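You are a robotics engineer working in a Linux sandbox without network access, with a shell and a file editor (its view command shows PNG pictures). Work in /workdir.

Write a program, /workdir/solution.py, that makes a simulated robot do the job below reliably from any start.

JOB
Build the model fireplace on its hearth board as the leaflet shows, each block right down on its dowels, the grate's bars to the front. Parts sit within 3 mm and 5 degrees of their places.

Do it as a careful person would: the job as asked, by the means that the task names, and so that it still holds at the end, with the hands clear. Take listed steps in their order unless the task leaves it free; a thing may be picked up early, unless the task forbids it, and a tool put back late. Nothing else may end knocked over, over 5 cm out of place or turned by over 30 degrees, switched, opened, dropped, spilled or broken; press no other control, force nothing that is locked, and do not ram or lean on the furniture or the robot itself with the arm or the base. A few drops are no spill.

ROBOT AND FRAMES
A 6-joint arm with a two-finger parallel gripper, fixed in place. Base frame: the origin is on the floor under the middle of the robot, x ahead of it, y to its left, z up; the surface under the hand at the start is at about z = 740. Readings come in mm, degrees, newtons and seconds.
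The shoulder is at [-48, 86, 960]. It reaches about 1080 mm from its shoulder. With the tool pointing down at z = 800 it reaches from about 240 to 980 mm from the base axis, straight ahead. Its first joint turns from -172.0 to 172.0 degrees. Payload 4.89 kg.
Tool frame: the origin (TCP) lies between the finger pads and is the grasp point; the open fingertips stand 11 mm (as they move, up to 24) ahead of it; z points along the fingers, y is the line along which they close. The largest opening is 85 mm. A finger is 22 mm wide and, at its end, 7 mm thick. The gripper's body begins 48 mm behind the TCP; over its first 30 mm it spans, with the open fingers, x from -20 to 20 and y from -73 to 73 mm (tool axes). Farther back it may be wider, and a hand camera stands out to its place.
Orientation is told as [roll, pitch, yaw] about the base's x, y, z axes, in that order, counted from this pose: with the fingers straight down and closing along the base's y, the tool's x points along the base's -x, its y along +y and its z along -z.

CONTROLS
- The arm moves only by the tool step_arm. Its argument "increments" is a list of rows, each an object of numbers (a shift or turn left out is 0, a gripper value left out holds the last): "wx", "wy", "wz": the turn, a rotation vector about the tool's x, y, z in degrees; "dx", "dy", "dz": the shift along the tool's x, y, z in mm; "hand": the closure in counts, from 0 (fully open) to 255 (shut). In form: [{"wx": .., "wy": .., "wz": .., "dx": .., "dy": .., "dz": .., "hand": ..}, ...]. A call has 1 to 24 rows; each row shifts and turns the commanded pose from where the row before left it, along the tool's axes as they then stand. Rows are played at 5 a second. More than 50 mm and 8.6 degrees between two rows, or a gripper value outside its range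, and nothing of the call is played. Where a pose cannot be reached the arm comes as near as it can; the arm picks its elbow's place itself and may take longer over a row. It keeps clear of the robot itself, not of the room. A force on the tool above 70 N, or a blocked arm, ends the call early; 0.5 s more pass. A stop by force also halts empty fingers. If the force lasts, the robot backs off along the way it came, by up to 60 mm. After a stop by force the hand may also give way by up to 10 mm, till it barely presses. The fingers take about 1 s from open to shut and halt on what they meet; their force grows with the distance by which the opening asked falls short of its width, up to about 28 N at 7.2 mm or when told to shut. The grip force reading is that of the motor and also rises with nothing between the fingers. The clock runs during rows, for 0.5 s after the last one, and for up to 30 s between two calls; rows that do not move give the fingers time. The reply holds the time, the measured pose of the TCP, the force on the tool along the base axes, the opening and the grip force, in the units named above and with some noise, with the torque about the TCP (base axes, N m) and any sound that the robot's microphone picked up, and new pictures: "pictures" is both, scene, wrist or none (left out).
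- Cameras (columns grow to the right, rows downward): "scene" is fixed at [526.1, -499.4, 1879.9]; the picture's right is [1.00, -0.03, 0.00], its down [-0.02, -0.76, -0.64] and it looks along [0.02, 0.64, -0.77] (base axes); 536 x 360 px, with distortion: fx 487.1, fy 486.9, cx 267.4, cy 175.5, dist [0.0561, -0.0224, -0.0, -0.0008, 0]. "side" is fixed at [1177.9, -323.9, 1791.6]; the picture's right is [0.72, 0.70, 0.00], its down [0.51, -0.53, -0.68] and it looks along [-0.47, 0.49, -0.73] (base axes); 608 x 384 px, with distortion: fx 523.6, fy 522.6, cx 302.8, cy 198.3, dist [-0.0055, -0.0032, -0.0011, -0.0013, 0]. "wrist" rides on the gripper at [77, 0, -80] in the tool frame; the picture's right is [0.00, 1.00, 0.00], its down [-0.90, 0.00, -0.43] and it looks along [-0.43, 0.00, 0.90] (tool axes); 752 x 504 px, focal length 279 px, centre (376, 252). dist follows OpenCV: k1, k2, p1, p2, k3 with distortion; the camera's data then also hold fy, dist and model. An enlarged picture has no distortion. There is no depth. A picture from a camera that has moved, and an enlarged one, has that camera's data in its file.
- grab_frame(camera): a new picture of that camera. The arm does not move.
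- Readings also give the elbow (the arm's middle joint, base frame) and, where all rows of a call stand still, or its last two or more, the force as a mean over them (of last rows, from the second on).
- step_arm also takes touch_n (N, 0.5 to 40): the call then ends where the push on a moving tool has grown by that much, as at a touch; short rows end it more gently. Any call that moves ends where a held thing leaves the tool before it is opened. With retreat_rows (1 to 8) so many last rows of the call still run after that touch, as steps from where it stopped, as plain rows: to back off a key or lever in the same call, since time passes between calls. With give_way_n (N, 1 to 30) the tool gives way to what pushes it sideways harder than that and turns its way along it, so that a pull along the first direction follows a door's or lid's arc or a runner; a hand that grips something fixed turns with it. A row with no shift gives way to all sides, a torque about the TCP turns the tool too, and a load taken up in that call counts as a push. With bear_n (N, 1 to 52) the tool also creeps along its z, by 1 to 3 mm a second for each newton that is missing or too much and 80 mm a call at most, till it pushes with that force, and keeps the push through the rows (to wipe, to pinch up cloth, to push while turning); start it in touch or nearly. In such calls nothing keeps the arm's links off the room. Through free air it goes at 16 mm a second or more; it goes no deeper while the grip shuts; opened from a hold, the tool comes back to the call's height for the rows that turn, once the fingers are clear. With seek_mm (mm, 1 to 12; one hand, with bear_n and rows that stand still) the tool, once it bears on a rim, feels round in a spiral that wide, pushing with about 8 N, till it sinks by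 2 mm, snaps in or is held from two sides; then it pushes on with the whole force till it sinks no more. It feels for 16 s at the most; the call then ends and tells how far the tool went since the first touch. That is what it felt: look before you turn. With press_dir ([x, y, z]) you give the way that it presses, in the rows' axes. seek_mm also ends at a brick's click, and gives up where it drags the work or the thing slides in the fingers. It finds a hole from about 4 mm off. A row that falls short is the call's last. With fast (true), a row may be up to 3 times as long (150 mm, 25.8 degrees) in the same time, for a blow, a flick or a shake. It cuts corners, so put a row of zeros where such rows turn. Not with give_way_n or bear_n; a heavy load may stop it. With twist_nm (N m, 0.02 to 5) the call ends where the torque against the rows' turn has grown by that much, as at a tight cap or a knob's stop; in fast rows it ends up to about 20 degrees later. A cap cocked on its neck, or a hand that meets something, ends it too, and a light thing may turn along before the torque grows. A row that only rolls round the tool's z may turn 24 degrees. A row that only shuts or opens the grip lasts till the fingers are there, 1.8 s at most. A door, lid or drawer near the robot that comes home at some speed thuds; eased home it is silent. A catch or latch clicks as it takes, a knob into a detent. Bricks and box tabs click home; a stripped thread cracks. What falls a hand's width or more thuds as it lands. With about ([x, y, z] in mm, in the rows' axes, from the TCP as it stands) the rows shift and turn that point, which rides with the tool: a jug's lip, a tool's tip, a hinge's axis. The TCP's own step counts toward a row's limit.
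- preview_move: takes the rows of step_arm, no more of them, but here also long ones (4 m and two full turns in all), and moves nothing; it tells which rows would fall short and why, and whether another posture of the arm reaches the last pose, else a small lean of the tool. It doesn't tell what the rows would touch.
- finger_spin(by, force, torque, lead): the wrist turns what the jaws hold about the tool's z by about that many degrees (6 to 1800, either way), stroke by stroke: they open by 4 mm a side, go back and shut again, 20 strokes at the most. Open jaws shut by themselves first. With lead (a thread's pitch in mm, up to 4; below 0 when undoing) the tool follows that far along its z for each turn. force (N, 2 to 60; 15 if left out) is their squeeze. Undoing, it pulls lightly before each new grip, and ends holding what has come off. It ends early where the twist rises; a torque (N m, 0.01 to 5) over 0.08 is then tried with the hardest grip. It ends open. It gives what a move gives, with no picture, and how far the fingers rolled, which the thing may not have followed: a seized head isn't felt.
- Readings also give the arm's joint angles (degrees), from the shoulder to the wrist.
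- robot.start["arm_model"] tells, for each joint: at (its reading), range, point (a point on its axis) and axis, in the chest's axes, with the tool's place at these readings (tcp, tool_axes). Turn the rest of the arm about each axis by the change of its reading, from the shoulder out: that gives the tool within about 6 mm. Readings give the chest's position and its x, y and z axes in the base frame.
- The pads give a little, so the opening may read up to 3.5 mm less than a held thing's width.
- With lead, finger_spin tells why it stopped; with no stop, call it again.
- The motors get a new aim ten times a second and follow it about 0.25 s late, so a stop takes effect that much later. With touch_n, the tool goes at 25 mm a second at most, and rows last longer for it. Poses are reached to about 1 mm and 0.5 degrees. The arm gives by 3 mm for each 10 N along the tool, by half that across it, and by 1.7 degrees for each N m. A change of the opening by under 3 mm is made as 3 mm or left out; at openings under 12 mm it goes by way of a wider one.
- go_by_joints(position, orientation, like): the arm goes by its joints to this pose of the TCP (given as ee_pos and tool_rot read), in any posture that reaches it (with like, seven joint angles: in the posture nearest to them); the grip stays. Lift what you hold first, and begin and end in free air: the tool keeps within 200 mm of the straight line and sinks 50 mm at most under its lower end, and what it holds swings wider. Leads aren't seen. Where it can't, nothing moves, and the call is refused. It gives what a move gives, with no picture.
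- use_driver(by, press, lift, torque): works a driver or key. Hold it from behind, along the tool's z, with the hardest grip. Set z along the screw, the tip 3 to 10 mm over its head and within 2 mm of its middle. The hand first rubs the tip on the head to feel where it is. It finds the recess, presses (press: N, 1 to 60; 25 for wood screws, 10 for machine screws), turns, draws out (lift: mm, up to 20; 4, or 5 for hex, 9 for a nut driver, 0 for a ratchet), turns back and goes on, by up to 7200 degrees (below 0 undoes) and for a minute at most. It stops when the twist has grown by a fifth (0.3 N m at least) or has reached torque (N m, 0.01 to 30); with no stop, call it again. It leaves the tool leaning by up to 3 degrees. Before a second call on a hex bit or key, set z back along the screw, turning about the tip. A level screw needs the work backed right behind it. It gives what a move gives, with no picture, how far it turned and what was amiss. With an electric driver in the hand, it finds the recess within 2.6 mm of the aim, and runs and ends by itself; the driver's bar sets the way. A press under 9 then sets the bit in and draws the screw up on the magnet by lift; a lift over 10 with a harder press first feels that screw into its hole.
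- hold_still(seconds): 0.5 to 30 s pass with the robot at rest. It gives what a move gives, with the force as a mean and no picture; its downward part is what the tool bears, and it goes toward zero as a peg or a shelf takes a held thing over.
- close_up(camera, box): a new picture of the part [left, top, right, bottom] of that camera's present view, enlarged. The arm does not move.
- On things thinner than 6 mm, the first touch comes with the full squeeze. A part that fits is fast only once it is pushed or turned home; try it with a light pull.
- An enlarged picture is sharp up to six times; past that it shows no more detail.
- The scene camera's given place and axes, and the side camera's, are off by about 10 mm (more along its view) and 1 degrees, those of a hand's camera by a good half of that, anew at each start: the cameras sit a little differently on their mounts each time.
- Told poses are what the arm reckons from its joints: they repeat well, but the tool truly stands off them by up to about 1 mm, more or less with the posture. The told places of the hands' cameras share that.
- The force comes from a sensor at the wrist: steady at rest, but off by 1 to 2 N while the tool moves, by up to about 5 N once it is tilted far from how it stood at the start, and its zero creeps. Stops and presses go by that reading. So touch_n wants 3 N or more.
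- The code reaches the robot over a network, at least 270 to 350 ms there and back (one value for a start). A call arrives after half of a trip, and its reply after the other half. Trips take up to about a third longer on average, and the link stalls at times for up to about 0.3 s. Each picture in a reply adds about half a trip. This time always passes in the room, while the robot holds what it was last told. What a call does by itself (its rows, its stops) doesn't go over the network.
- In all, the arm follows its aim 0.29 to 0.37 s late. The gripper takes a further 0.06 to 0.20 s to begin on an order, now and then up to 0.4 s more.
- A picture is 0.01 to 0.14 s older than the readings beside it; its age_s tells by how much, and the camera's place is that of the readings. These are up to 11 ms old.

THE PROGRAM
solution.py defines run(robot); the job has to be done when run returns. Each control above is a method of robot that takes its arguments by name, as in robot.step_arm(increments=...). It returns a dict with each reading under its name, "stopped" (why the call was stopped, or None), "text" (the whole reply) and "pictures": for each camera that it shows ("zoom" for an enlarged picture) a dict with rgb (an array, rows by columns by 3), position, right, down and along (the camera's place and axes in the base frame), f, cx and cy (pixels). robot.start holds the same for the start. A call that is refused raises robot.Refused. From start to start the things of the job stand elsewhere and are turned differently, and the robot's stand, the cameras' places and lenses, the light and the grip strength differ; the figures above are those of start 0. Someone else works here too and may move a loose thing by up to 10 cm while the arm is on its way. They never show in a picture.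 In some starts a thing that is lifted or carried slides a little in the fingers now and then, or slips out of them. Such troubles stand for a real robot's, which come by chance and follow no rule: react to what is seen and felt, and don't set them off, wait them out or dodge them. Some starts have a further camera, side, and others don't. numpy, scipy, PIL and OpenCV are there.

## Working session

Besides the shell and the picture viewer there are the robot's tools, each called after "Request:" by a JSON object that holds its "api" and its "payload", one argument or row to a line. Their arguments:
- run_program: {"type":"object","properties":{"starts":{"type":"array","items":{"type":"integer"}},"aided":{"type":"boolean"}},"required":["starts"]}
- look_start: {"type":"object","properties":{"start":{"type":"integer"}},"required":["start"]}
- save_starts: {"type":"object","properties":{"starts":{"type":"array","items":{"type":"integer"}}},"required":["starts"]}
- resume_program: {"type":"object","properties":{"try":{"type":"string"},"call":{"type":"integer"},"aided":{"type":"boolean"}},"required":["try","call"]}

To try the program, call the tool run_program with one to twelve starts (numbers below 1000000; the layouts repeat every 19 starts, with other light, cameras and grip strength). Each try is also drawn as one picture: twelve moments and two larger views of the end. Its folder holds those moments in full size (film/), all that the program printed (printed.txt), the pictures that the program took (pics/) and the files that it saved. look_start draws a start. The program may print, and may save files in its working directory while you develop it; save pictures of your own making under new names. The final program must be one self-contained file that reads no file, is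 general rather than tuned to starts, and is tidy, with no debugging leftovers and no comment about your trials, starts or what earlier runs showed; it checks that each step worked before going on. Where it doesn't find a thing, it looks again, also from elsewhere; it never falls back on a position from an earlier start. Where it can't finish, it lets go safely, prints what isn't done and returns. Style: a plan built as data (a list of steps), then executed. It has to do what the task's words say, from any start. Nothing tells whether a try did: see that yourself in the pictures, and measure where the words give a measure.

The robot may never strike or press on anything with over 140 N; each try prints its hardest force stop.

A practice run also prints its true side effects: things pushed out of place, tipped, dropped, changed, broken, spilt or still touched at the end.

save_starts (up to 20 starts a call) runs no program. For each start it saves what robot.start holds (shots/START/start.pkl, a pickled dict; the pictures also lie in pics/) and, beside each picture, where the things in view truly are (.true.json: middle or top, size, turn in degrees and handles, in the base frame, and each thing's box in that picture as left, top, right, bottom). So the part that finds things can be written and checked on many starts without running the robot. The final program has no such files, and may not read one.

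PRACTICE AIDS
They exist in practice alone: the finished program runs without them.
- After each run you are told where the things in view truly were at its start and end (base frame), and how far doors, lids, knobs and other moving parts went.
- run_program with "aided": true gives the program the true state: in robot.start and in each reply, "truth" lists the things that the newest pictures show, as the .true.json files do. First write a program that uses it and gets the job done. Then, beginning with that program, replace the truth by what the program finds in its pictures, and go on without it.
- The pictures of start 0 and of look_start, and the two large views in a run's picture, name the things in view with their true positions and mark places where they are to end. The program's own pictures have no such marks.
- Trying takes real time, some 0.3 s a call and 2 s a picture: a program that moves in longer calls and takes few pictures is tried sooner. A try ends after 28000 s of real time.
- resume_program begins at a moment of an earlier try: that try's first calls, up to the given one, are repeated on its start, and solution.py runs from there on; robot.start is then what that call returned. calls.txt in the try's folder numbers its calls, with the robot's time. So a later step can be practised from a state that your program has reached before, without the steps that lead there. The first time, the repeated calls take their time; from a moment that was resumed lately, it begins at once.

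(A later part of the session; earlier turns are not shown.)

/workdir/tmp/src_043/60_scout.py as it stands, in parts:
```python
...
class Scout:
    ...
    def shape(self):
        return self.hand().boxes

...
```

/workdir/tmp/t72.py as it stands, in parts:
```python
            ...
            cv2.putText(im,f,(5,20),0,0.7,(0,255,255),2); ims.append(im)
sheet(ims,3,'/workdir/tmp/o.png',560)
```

View /workdir/runs/043_start1015/film.png

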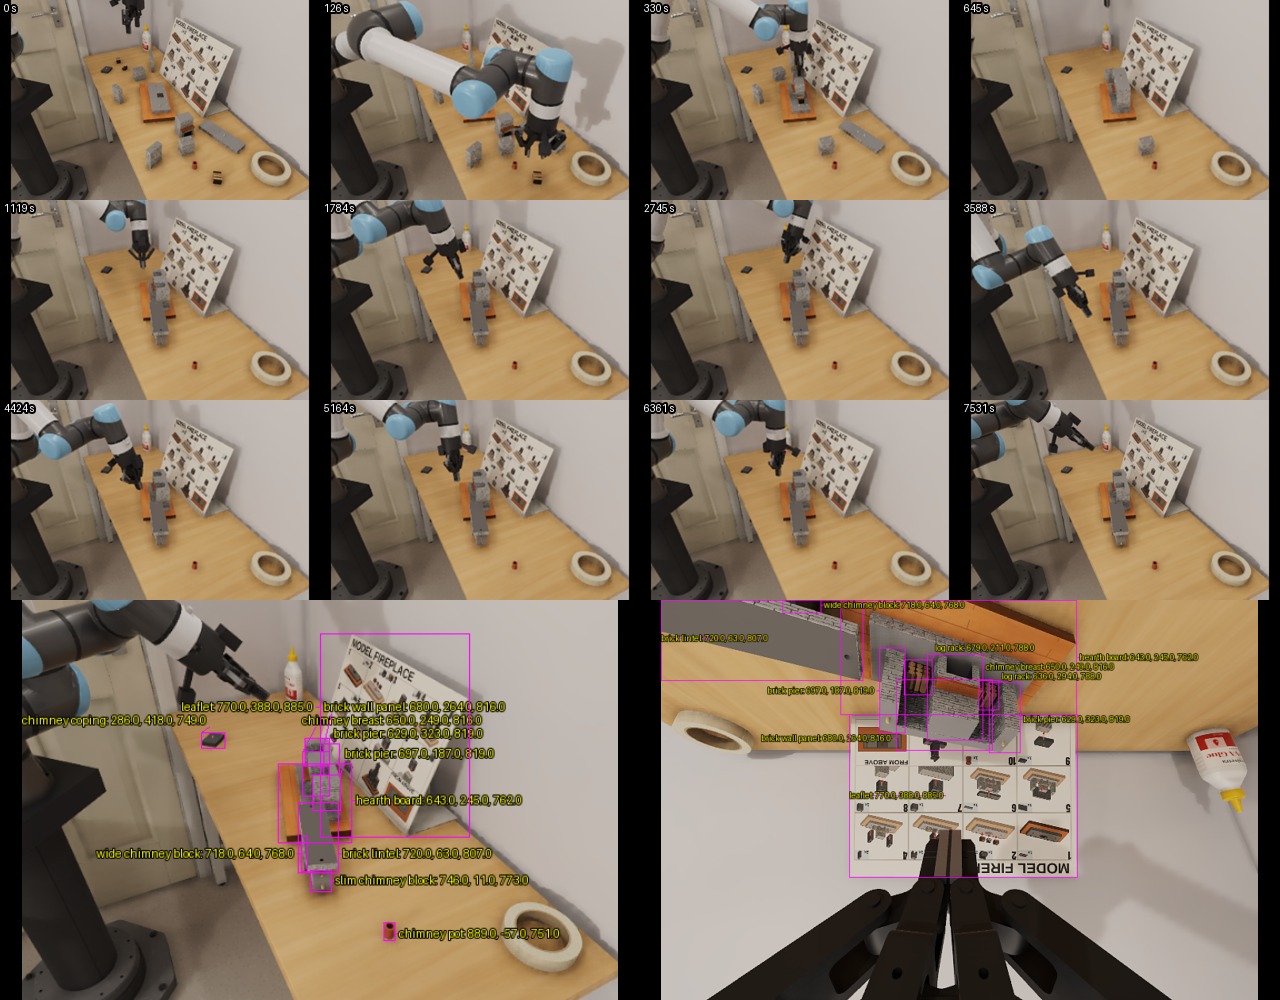

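View /workdir/runs/043_start1021/film.png

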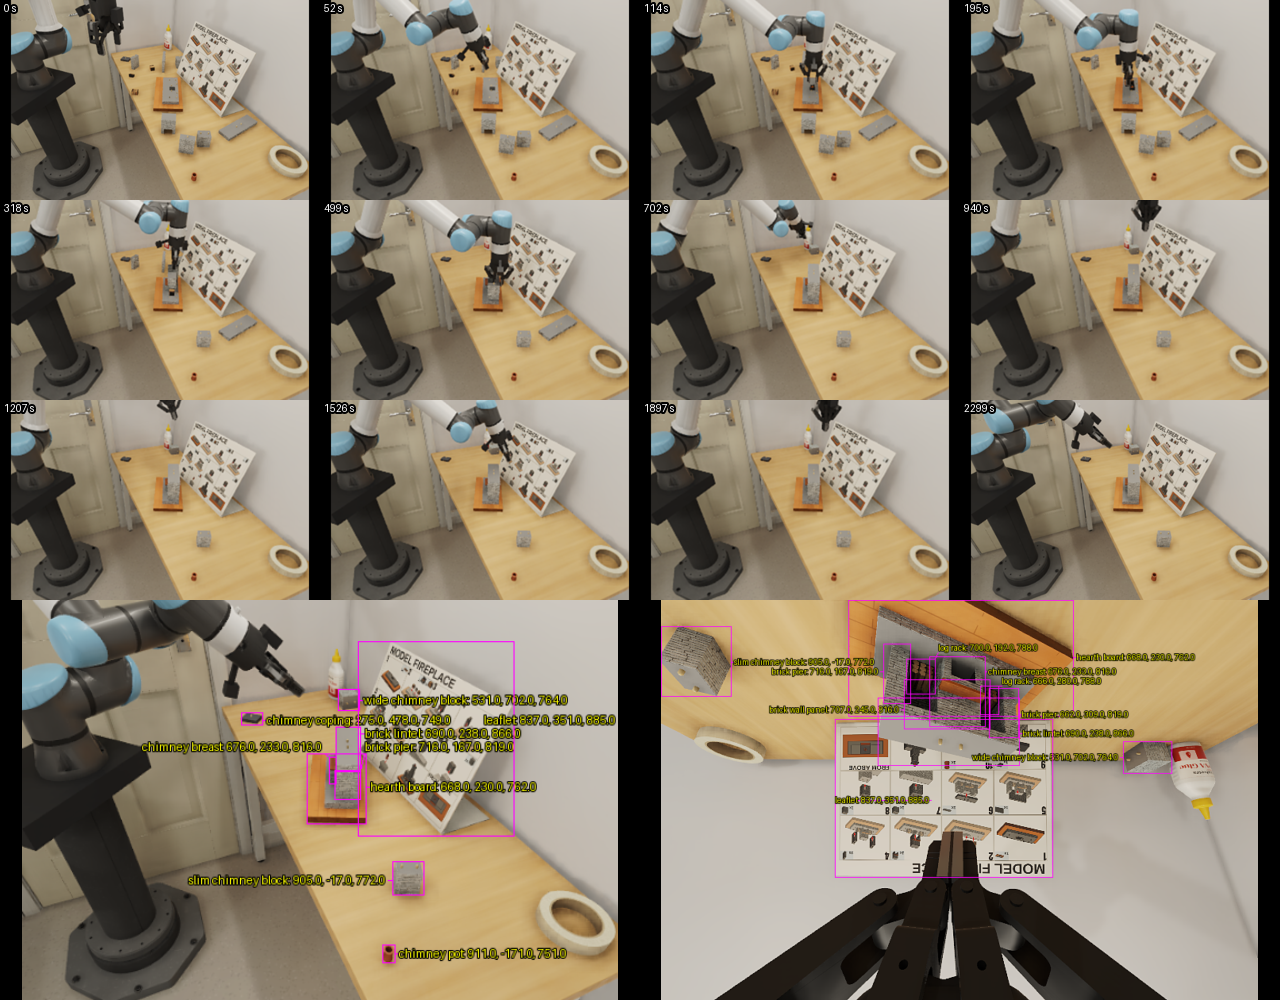

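```bash
cd /workdir && awk '$2>600 && $2<800' runs/043_start1015/calls.txt | tr '\n' ';' ; echo; ls runs/043_start1015/pics | head -5; ls runs/043_start1015/pics | grep png | awk -F_ '$1>=95 && $1<140' | tr '\n' ' '; echo; awk '$2>560 && $2<720' runs/043_start1021/calls.txt | tr '\n' ';'
```

```text
290 601.7 s step_arm;291 603.2 s step_arm;292 605.0 s step_arm;293 610.7 s step_arm;294 611.8 s step_arm;295 613.8 s step_arm;296 615.5 s step_arm;297 621.2 s step_arm;298 622.3 s step_arm;299 625.4 s step_arm;300 625.7 s close_up;301 628.0 s step_arm;302 630.8 s step_arm;303 631.2 s close_up;304 637.2 s step_arm;305 640.0 s step_arm;306 642.2 s step_arm;307 642.5 s close_up;308 644.9 s step_arm;309 645.2 s close_up;310 647.5 s step_arm;311 647.8 s close_up;312 650.1 s step_arm;313 650.4 s close_up;314 655.9 s step_arm;315 656.2 s close_up;316 658.5 s step_arm;317 658.8 s close_up;318 660.8 s step_arm;319 661.1 s close_up;320 663.2 s step_arm;321 663.5 s close_up;322 675.3 s step_arm;323 675.6 s close_up;324 678.0 s step_arm;325 680.8 s step_arm;326 681.1 s close_up;327 682.6 s step_arm;328 685.8 s step_arm;329 688.0 s step_arm;330 688.3 s close_up;331 690.3 s step_arm;332 698.4 s step_arm;333 698.7 s close_up;334 699.7 s close_up;335 701.6 s step_arm;336 705.2 s step_arm;337 706.3 s step_arm;338 710.4 s step_arm;339 714.2 s step_arm;340 714.5 s close_up;341 716.7 s step_arm;342 718.5 s step_arm;343 718.9 s close_up;344 721.1 s step_arm;345 722.3 s step_arm;346 724.0 s step_arm;347 729.4 s step_arm;348 730.6 s step_arm;349 731.8 s step_arm;350 735.7 s step_arm;351 736.0 s close_up;352 739.0 s step_arm;353 741.9 s step_arm;354 742.2 s close_up;355 743.5 s step_arm;356 746.7 s step_arm;357 748.9 s step_arm;358 749.2 s close_up;359 751.1 s step_arm;360 759.2 s step_arm;361 759.7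 s close_up;362 760.9 s close_up;363 763.0 s step_arm;364 766.7 s step_arm;365 767.9 s step_arm;366 769.1 s step_arm;367 770.2 s step_arm;368 772.4 s step_arm;369 775.1 s step_arm;370 775.4 s close_up;371 777.7 s step_arm;372 778.9 s step_arm;373 780.4 s step_arm;374 790.4 s step_arm;375 791.5 s step_arm;376 797.5 s step_arm;377 799.7 s step_arm;
000_scene.json
000_scene.png
000_side.json
000_side.png
000_wrist.json
099_zoom.png 101_zoom.png 105_zoom.png 109_zoom.png 114_zoom.png 115_zoom.png 126_zoom.png 130_zoom.png 133_zoom.png 138_zoom.png 
273 561.1 s step_arm;274 562.2 s step_arm;275 563.4 s step_arm;276 569.1 s step_arm;277 570.4 s step_arm;278 573.1 s step_arm;279 573.4 s close_up;280 576.1 s step_arm;281 577.5 s step_arm;282 577.8 s close_up;283 580.0 s step_arm;284 581.3 s step_arm;285 583.1 s step_arm;286 588.4 s step_arm;287 589.5 s step_arm;288 590.6 s step_arm;289 592.6 s step_arm;290 594.3 s step_arm;291 599.9 s step_arm;292 601.0 s step_arm;293 606.8 s step_arm;294 607.1 s close_up;295 609.2 s step_arm;296 610.4 s step_arm;297 610.7 s close_up;298 612.2 s step_arm;299 617.9 s step_arm;300 621.3 s step_arm;301 623.6 s step_arm;302 623.9 s close_up;303 627.5 s step_arm;304 631.6 s step_arm;305 632.7 s step_arm;306 638.4 s step_arm;307 639.8 s step_arm;308 640.1 s close_up;309 642.4 s step_arm;310 642.8 s close_up;311 645.0 s step_arm;312 645.4 s close_up;313 647.6 s step_arm;314 647.9 s close_up;315 653.4 s step_arm;316 653.7 s close_up;317 656.0 s step_arm;318 656.3 s close_up;319 657.7 s step_arm;320 658.1 s close_up;321 659.9 s step_arm;322 660.2 s close_up;323 679.8 s step_arm;324 680.1 s close_up;325 684.3 s step_arm;326 684.6 s close_up;327 701.7 s step_arm;328 703.0 s step_arm;329 703.4 s close_up;330 713.2 s step_arm;331 713.5 s close_up;
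```

```bash
cd /workdir && cat src/70_build.py
```

```text
# ---------------------------------------------------------------- building

GIVE = 0.3
SEATED, STANDS = 1.2, 3.5
GENTLE = 12
IN_PLACE, ALIGNED = 2.0, 3.5
TRIES = 20


@dataclass
class Load:
    """A part in the fingers: its pose in the tool's frame when it was gripped, and now."""

    kind: Kind
    grasp: Grasp
    gripped: np.ndarray
    imprint: Imprint = None
    tried: list = field(default_factory=list)

    def __post_init__(self):
        self.held = self.gripped

    def tool(self, at):
        """The tool's pose that holds the part at a pose."""
        return at @ inverse(self.held)

    def turn_over(self):
        """Count the part as being the other way up in the fingers."""
        flip = pose(z=self.kind.size[2], rx=180)
        self.gripped, self.held, self.grasp.tool = self.gripped @ flip, self.held @ flip, flip @ self.grasp.tool


class Builder(Scout):
    """Carries out the steps of a plan, and checks each."""

    def __init__(self, robot, plan):
        super().__init__(robot)
        self.plan, self.load, self.tumbled = plan, None, set()

    @property
    def left(self):
        return [step for step in self.plan if step not in self.done]

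    def record(self, steps):
        self.done = steps
        self.room.hearth = Thing(hearth_with(steps), self.room.hearth.pose)

    def places(self, step):
        """A step's place, at each of the turns that leave its part alike."""
        return [self.room.hearth.pose @ pose(*step.place, rz=turn) for turn in step.kind.turns]

    def in_hand(self):
        return Thing(self.load.kind, self.arm.at @ self.load.held)

    def shape(self):
        """The hand, with the part that it holds."""
        return Boxes.joined([super().shape()] + ([hanging(self.load.kind, self.load.held)] if self.load else []))

    def choose(self, step):
        """The next move towards a step, and whether it ends in the step's place."""
        room = self.room
        parts = [part for part in room.loose if part.kind is step.kind]
        if len(parts) < sum(other.kind is step.kind for other in self.left):
            raise Trouble(f"a {step.kind.name} is not in sight")
        strays = [part for part in room.loose if room.on_hearth(part)]
        if len(strays) == 1 and strays[0] in parts:
            parts, strays = strays, []
        self.handled = next((part for part in strays + parts if not part.upright), None)
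        self.tumbled |= {part.kind for part in room.loose if not part.upright}
        places = [(0.0, place) for place in self.places(step)]
        beside = (other for other, part in itertools.product(room.loose, parts) if other is not part
                  and other.boxes.gap(part.boxes, 60) < 50 and plan_aside(room.changed(other), part, places))
        for planner, some in [(plan_aside, strays), (plan_next, parts), (plan_shift, parts), (plan_aside, beside),
                              (plan_push, parts), (plan_drag, strays), (plan_drag, parts)]:
            moves = [move for move in (planner(room, part, places) for part in some) if move]
            if moves:
                move = min(moves, key=lambda m: m.cost)
                return move, any(move.target is place for _, place in places)
        raise Trouble(f"the {step.name} can't be reached")

    def sight(self, views, part):
        """A part as some views show it, perhaps facing another way, and how sure that is."""
        others = self.room.things(part)
        turns = (0, 90, 180, 270) if part.kind.turns == (0,) and part.upright else (0,)
        fits = [fit(views, Thing(part.kind, part.pose @ pose(rz=turn)), others) for turn in turns]
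        scores = [sure + part.lead * (turn == 0) + sum(shading(view, way, others) / len(views) for view in views)
                  for (way, sure), turn in zip(fits, turns)]
        seen, sure = fits[np.argmax(scores)]
        seen.lead = min(np.diff(sorted([0] + scores))[-1], 0.2)
        note("pre" if part in self.room.loose else "placed", views, seen, sure, [*numbers(inverse(part.pose) @ seen.pose), 100 * seen.lead])
        if part.kind.round and part.upright:
            seen.pose = moved(part.pose, seen.middle - part.middle)
        reversible = any(rest[2, 2] < -0.99 for rest in part.kind.rests)
        if part.kind in self.tumbled and reversible and abs(part.pose[2, 2]) > 0.99:
            over = [Thing(part.kind, seen.pose @ flip) for flip in part.kind.flips if flip[2, 2] < -0.9]
            seen = right_way_up(views, [seen] + over, others)
        return seen, sure

    def aim_at(self, move):
        """Look at a part from just above. Returns whether it faces the way that the move was planned for."""
        part, grasp, planned = move.part, move.grasp, move.part.pose
        self.look_out(grasp.taking(part))
        self.arm.set_width(grasp.width + grasp.play)
        self.travel(raised(grasp.taking(part), move.lift))
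        seen, sure = self.sight([self.look(part.points)], part)
        if sure < (SURE if part.upright else GLIMPSE):
            raise Trouble(f"the {part.kind.name} is no longer where it was")
        part.pose, part.lead = seen.pose, seen.lead
        return apart(planned, part.pose)[1] < 45

    def reach_down(self, move, short):
        """Lower the fingers to a part, or so far short of it."""
        self.handled, at = move.part, move.grasp.taking(move.part)
        self.arm.go(raised(at, move.lift))
        if self.arm.lower(move.lift - short, step=5):
            self.room.barred.append(at)
            raise Trouble(f"the fingers met something on their way to the {move.part.kind.name}")

    def slide(self, move):
        """Push a part along with the fingertips, or draw it along under them, and find it again."""
        arm, options = self.arm, dict(touch_n=15)
        self.reach_down(move, 12 if move.press else 0)
        self.room.barred.append(move.grasp.taking(move.part))
        if move.press:
            options = dict(bear_n=move.press, press_dir=(-arm.aim[2, :3]).tolist())
            if not arm.lower(24):
                raise Trouble(f"the fingertips do not meet the {move.part.kind.name}")
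        arm.play(arm.line(moved(arm.aim, move.grasp.stroke(move.part, move.target) * [1, 1, 0]), 3), **options)
        note("dragged", self.look(), Thing(move.part.kind, move.target), move.press, [*move.grasp.stroke(move.part, move.target), *arm.reading["force"]])
        self.handled, arm.aim = Thing(move.part.kind, move.target), arm.at
        arm.go(raised(arm.aim, move.drop), 15)
        self.take_stock([step.kind for step in self.left])

    def take(self, move):
        """Grip a part and lift it."""
        arm, room, part, grasp = self.arm, self.room, move.part, move.grasp
        self.reach_down(move, 0)
        error = numbers(inverse(arm.at) @ grasp.taking(part))
        arm.set_width(0)
        note("grip", None, None, arm.width - grasp.width, error)
        if abs(arm.width - grasp.width) > 4:
            raise Trouble(f"the {part.kind.name} is not in the fingers")
        room.loose.remove(part)
        self.load = Load(part.kind, grasp, pose(error[0], 0, error[2], ry=error[4]) @ inverse(grasp.tool))
        view = self.look(self.in_hand().points)
        note("gripped", view, self.in_hand())
        self.load.imprint = Imprint(view, self.in_hand())
        arm.go(raised(arm.aim, move.lift), 15)

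    def track(self, hidden=False):
        """Check that the part is still in the fingers and, unless it is hidden, see how it has slid."""
        load = self.load
        if abs(self.arm.width - load.grasp.width) > 4:
            raise Trouble(f"the {load.kind.name} has left the fingers")
        if hidden:
            return
        view = self.look(apply(self.arm.at @ load.gripped, load.kind.points))
        slide, sure = load.imprint.slide(view)
        load.held = slide @ load.gripped
        note("held", view, self.in_hand(), sure, numbers(pose(z=-12) @ slide @ pose(z=12)))

    def carry(self, target, height):
        load = self.load
        self.arm.follow(self.room.carry(self.arm.aim, raised(load.tool(target), height),
                                        load.grasp.hand(), hanging(load.kind, load.held)))
        self.track()

    def sight_hearth(self, move):
        """Measure again where the hearth stands, past the part in the fingers; from aside if that hides it."""
        room, load = self.room, self.load
        for aside in (0, 40, 80):
            at = moved(raised(load.tool(move.target), move.drop), -aside * room.table.pose[:3, 1])
            if aside and self.visit([at]):
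                self.track()
            view = self.look(room.hearth.points)
            others = room.things(room.hearth) + [self.in_hand()]
            hearth, sure = max((fit([view], room.hearth, others, (*first, 3, 1.5, 0.8)) for first in ([], [6])),
                               key=lambda f: f[1])
            note("hearth", view, hearth, sure, numbers(inverse(room.hearth.pose) @ hearth.pose))
            if sure > GLIMPSE:
                room.hearth = hearth
                return
        raise Trouble("the hearth board is no longer where it was")

    def over(self, target, which=np.mean):
        """How far the corners of the part in the fingers are over a pose."""
        body = corners(self.load.kind.body)
        return which((apply(self.in_hand().pose, body) - apply(target, body))[:, 2])

    def hold_at(self, target):
        self.arm.settle(self.load.tool(target), self.load.held[:3, 3])

    def check_square(self, gate):
        if apart(self.load.held, self.load.gripped)[1] > gate.skew:
            raise Trouble(f"the {self.load.kind.name} has turned in the fingers")

    def thread(self, target, gate):
        """Feel a part past a gate, and push it on once it is past. Returns the place as felt."""
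        arm = self.arm
        for offset in gate.offsets:
            self.check_square(gate)
            tried = moved(target, self.room.hearth.pose[:3, :2] @ offset)
            self.hold_at(raised(tried, gate.level + 2))
            arm.lower(gate.depth + 5, 3, step=0.3)
            note("push", None, None, 3, [self.over(target), *offset, self.over(target, max)])
            for force in gate.forces:
                height = self.over(target)
                if height > SEATED and (force <= GENTLE or self.over(target, max) < gate.level - 0.5):
                    arm.lower(height + 3 + GIVE * force, force)
                    note("push", None, None, force, [self.over(target), *offset, self.over(target, max)])
            self.track(gate.hidden)
            if self.over(target) < -3:
                raise Trouble(f"there is nothing under the {self.load.kind.name}")
            if self.over(target, max) < gate.level - gate.depth:
                return moved(tried, -self.room.hearth.pose[:3, 1] * offset[1])
            arm.go(raised(arm.aim, gate.level + 5 - self.over(target, min)), 5)
        raise Trouble(f"the {self.load.kind.name} does not go down into its place")

    def set_down(self, target):
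        """Lower the part till it stands. Returns how far it then is over the pose."""
        self.hold_at(raised(target, DOWEL + 3))
        if not self.arm.lower(DOWEL + 12):
            raise Trouble(f"there is nothing under the {self.load.kind.name}")
        note("stand", None, None, 1, [self.over(target)])
        return self.over(target)

    def let_go(self, height):
        self.arm.set_width(self.load.grasp.width + RELEASE_PLAY)
        self.handled, self.load = self.in_hand(), None
        self.arm.go(raised(self.arm.aim, height), 15)

    def press(self, step, target):
        """Press a block home with the shut fingers, and feel that it is right down."""
        arm, room = self.arm, self.room
        arm.set_width(0)
        spots = [apply(target, [x, y, step.kind.size[2] + tip_length(0)]) for x, y in step.press]
        yaws = sorted(heading(target[:, 0]) + np.arange(0, 360, 90),
                      key=lambda yaw: abs(wrapped(yaw - tool_angles(arm.aim)[0])))
        for force in (20, 40):
            heights = []
            for spot in spots:
                free = [at for at in (tool_pose(spot, yaw) for yaw in yaws)
                        if room.is_free(raised(at, 3), self.hand().boxes, room.obstacles(), 2)]
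                if not free:
                    raise Trouble(f"there is no room to press the {step.name}")
                self.travel(raised(free[0], 24))
                arm.lower(12, step=4) or arm.lower(15 + GIVE * force, force)
                heights.append(arm.at[2, 3] - spot[2])
                arm.go(raised(free[0], 24))
            note("press", None, None, force, heights)
            if -2 * SEATED < min(heights) and max(heights) < SEATED:
                return
        raise Trouble(f"the {step.name} is not right down")

    def confirm(self, step, part, views):
        """See how a part stands at its place; one on dowels can only stand right."""
        self.handled = part
        seen, sure = self.sight(views, part)
        if sure < FAINT:
            raise Trouble(f"the {step.name} is not to be seen in its place")
        self.room.loose.append(part if step.gates else seen)

    def complete(self, step):
        """If a part stands in a step's place, press it home and count the step as done. Returns whether it is."""
        room = self.room
        for part, place in itertools.product(room.loose, self.places(step)):
            shift, turn = apart(place, part.pose)
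            if part.kind is step.kind and shift < IN_PLACE and turn < (20 if part.kind.round else ALIGNED):
                self.handled, part.pose = part, place
                if step.press:
                    self.press(step, place)
                room.loose.remove(part)
                self.handled = None
                self.record(self.done + [step])
                return True
        return False

    def review(self):
        """After a mishap at the hearth: see that the parts without dowels are in place, if they can be got at."""
        room, views = self.room, []
        if not self.handled or self.handled.boxes.grown(40).lifts(room.hearth.boxes).max() == -np.inf:
            return
        for step in [step for step in self.done if not step.gates]:
            done, part = self.done, Thing(step.kind, self.places(step)[0], lead=0.1)
            self.record([other for other in done if other is not step])
            if plan_move(room, part, [(0.0, part.pose)]):
                views = views or self.inspect(raised(room.hearth.pose, SLAB_TOP)[:3, 3])
                self.confirm(step, part, views)
                self.complete(step)
            else:
                self.record(done)

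    def relocate(self, target, height):
        """Put the part down on the table. If it meets it early, by as much as its dowels, it is upside down."""
        load = self.load
        load.tried.append(target)
        self.carry(target, height)
        early = self.set_down(target)
        if early < STANDS * len(load.tried):
            self.let_go(height)
            self.handled.pose = target
            self.room.loose.append(self.handled)
            return
        if self.in_hand().upright and abs(early + load.kind.size[2] - load.kind.points[:, 2].max()) < STANDS:
            load.turn_over()
        self.put_away()

    def put_away(self):
        """Lay the part on the table as it hangs, or else on another side, at a spot not tried before."""
        room, load, part = self.room, self.load, self.in_hand()
        self.rise(hanging(load.kind, load.held))
        for rest in sorted(lying(part.kind, part.pose), key=lambda rest: 0.1 < abs(rest[2, 2]) < 0.99):
            for _, target in spots(room, part, [rest]):
                way = all(apart(target, other)[0] > 60 for other in load.tried) and approach(
                    room, Thing(part.kind, target), target @ load.grasp.tool, load.grasp, RELEASE_PLAY)
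                if way:
                    return self.relocate(target, way[1])
        raise Trouble(f"there is no room to put the {load.kind.name} down")

    def install(self, step, move):
        """Put a part into its place on the hearth."""
        room = self.room
        place = inverse(room.hearth.pose) @ move.target
        self.carry(move.target, move.drop)
        self.sight_hearth(move)
        target = felt = room.hearth.pose @ place
        self.travel(raised(self.load.tool(target), move.drop))
        for gate in step.gates:
            felt = self.thread(felt, gate)
        if not step.gates and self.set_down(target) > STANDS:
            raise Trouble(f"the {step.name} does not come to stand")
        self.let_go(move.drop)
        part = Thing(step.kind, target, lead=0.1)
        self.confirm(step, part, [self.look(part.points)])

    def advance(self, step):
        """One move towards a step: into its place, or to where it can be taken better."""
        move, final = self.choose(step)
        note("== " + step.name, None, None, final, np.r_[tool_angles(move.grasp.tool), move.grasp.tool[:3, 3], move.lift, move.drop, 10 * move.part.pose[2, :3]])
        if not self.aim_at(move):
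            return
        if not move.grasp.width:
            self.slide(move)
        elif final:
            self.take(move)
            self.install(step, move)
        else:
            self.take(move)
            self.relocate(move.target, move.drop)
        self.handled = None

    def rise(self, shape):
        """Go straight up till a shape in the tool's frame is clear, or as far as the arm reaches."""
        arm, height = self.arm, self.room.hover(self.arm.aim, shape)
        path = (raised(arm.aim, h + 10) for h in np.arange(0, 20 if height is None else height, 10))
        arm.follow(list(itertools.takewhile(lambda t: arm.kinematics.reaches(t, TO_PASS), path)))

    def leave_here(self):
        """Lower what is in the fingers till it meets something, and open them."""
        arm = self.arm
        arm.lower(arm.aim[2, 3] - TABLE_TOP, step=3)
        arm.set_width(arm.width + GRIP_PLAY)
        self.handled, self.load = self.in_hand(), None

    def free_hand(self):
        """After a setback: put down what is still held, and rise clear."""
        arm = self.arm
        if self.load:
            self.handled = self.in_hand()
            slipped = "left the tool" in (arm.reading["stopped"] or "")
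            arm.set_width(0)
            if not slipped and abs(arm.width - self.load.grasp.width) < 4:
                self.put_away()
            elif arm.width > 5:
                self.leave_here()
        self.load = None
        if self.room.hearth:
            self.rise(self.hand().boxes)

    def build(self):
        """Work through the plan move by move, taking stock afresh after each setback. Returns the last one."""
        setback, unsure, tries = "none", True, Counter()
        while self.left and tries[self.left[0]] < TRIES:
            tries[self.left[0]] += 1
            try:
                if unsure:
                    self.free_hand()
                    self.take_stock([step.kind for step in self.left])
                    self.review()
                    unsure = False
                if not self.complete(self.left[0]):
                    self.advance(self.left[0])
            except Trouble as trouble:
                setback, unsure = trouble, True
                note("TROUBLE " + str(trouble))
        return setback

    def withdraw(self):
        """End with the hand empty and well clear of the model."""
        room = self.room
        with contextlib.suppress(Trouble):
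            self.free_hand()
        with contextlib.suppress(Trouble):
            if self.load:
                self.leave_here()
                self.free_hand()
            if room.hearth:
                self.visit(self.facing(raised(room.hearth.pose, 150)[:3, 3], 0, 45, distance=260))
                note("end", self.look(), room.hearth)


def run(robot):
    builder = Builder(robot, PLAN)
    setback = builder.build()
    builder.withdraw()
    if builder.left:
        print(f"Not done: {', '.join(step.name for step in builder.left)}. Last setback: {setback}.")
    else:
        print("The fireplace is built.")
```

```bash
cd /workdir && cat > tmp/sheet.py <<'E'
import sys,os,cv2,numpy as np
d=sys.argv[1]; a,b=int(sys.argv[2]),int(sys.argv[3]); W=int(sys.argv[4]) if len(sys.argv)>4 else 320
fs=sorted([f for f in os.listdir(d+'/pics') if f.endswith('.png') and a<=int(f.split('_')[0])<=b],key=lambda f:int(f.split('_')[0]))
H=W*2//3; ims=[]
for f in fs:
    im=cv2.imread(d+'/pics/'+f); s=min(W/im.shape[1],H/im.shape[0]); im=cv2.resize(im,None,fx=s,fy=s,interpolation=cv2.INTER_AREA)
    c=np.zeros((H,W,3),np.uint8); c[:im.shape[0],:im.shape[1]]=im[:H,:W]; cv2.putText(c,f.split('_')[0],(4,16),0,.55,(0,255,255),2); ims.append(c)
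n=1600//W
while len(ims)%n: ims.append(np.zeros((H,W,3),np.uint8))
cv2.imwrite('tmp/o.png',np.vstack([np.hstack(ims[i:i+n]) for i in range(0,len(ims),n)]))
print(len(fs))
E
python3 tmp/sheet.py runs/043_start1015 296 420
```

```text
30
```

View /workdir/tmp/o.png

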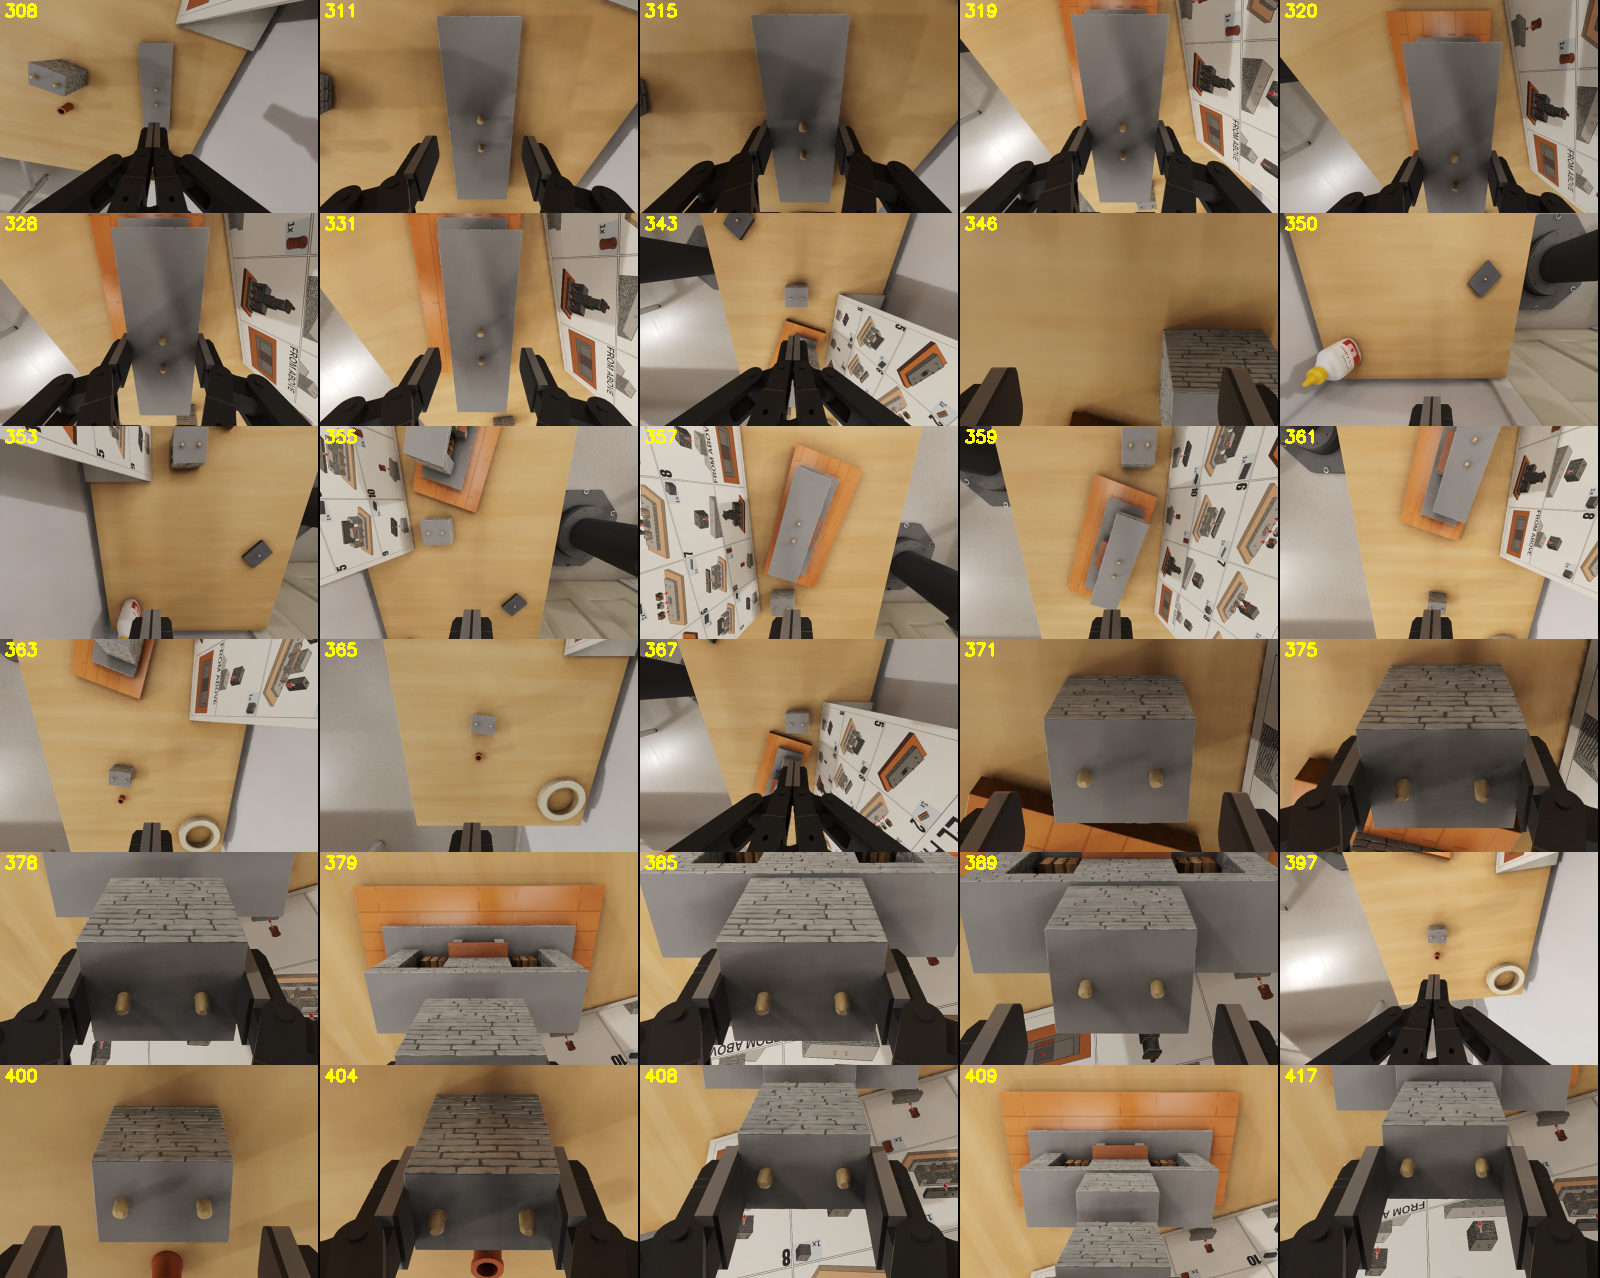

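```bash
cd /workdir && awk '$1>=368 && $1<420' runs/043_start1015/calls.txt | tr '\n' ';' ; python3 tmp/sheet.py runs/043_start1015 417 480
```

```text
368 772.4 s step_arm;369 775.1 s step_arm;370 775.4 s close_up;371 777.7 s step_arm;372 778.9 s step_arm;373 780.4 s step_arm;374 790.4 s step_arm;375 791.5 s step_arm;376 797.5 s step_arm;377 799.7 s step_arm;378 800.0 s close_up;379 802.3 s step_arm;380 802.6 s close_up;381 805.0 s step_arm;382 805.3 s close_up;383 807.6 s step_arm;384 807.9 s close_up;385 813.4 s step_arm;386 813.7 s close_up;387 815.9 s step_arm;388 816.2 s close_up;389 818.1 s step_arm;390 818.5 s close_up;391 820.7 s step_arm;392 821.0 s close_up;393 843.9 s step_arm;394 845.0 s step_arm;395 845.4 s close_up;396 851.5 s step_arm;397 854.2 s step_arm;398 854.6 s close_up;399 860.8 s step_arm;400 863.1 s step_arm;401 863.5 s close_up;402 877.7 s step_arm;403 878.0 s close_up;404 884.1 s step_arm;405 888.7 s step_arm;406 889.0 s close_up;407 907.4 s step_arm;408 913.1 s step_arm;409 914.3 s step_arm;410 914.6 s close_up;411 920.5 s step_arm;412 923.9 s step_arm;413 924.3 s close_up;414 930.4 s step_arm;415 933.1 s step_arm;416 933.5 s close_up;417 949.2 s step_arm;418 950.5 s step_arm;419 950.8 s close_up;21
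```

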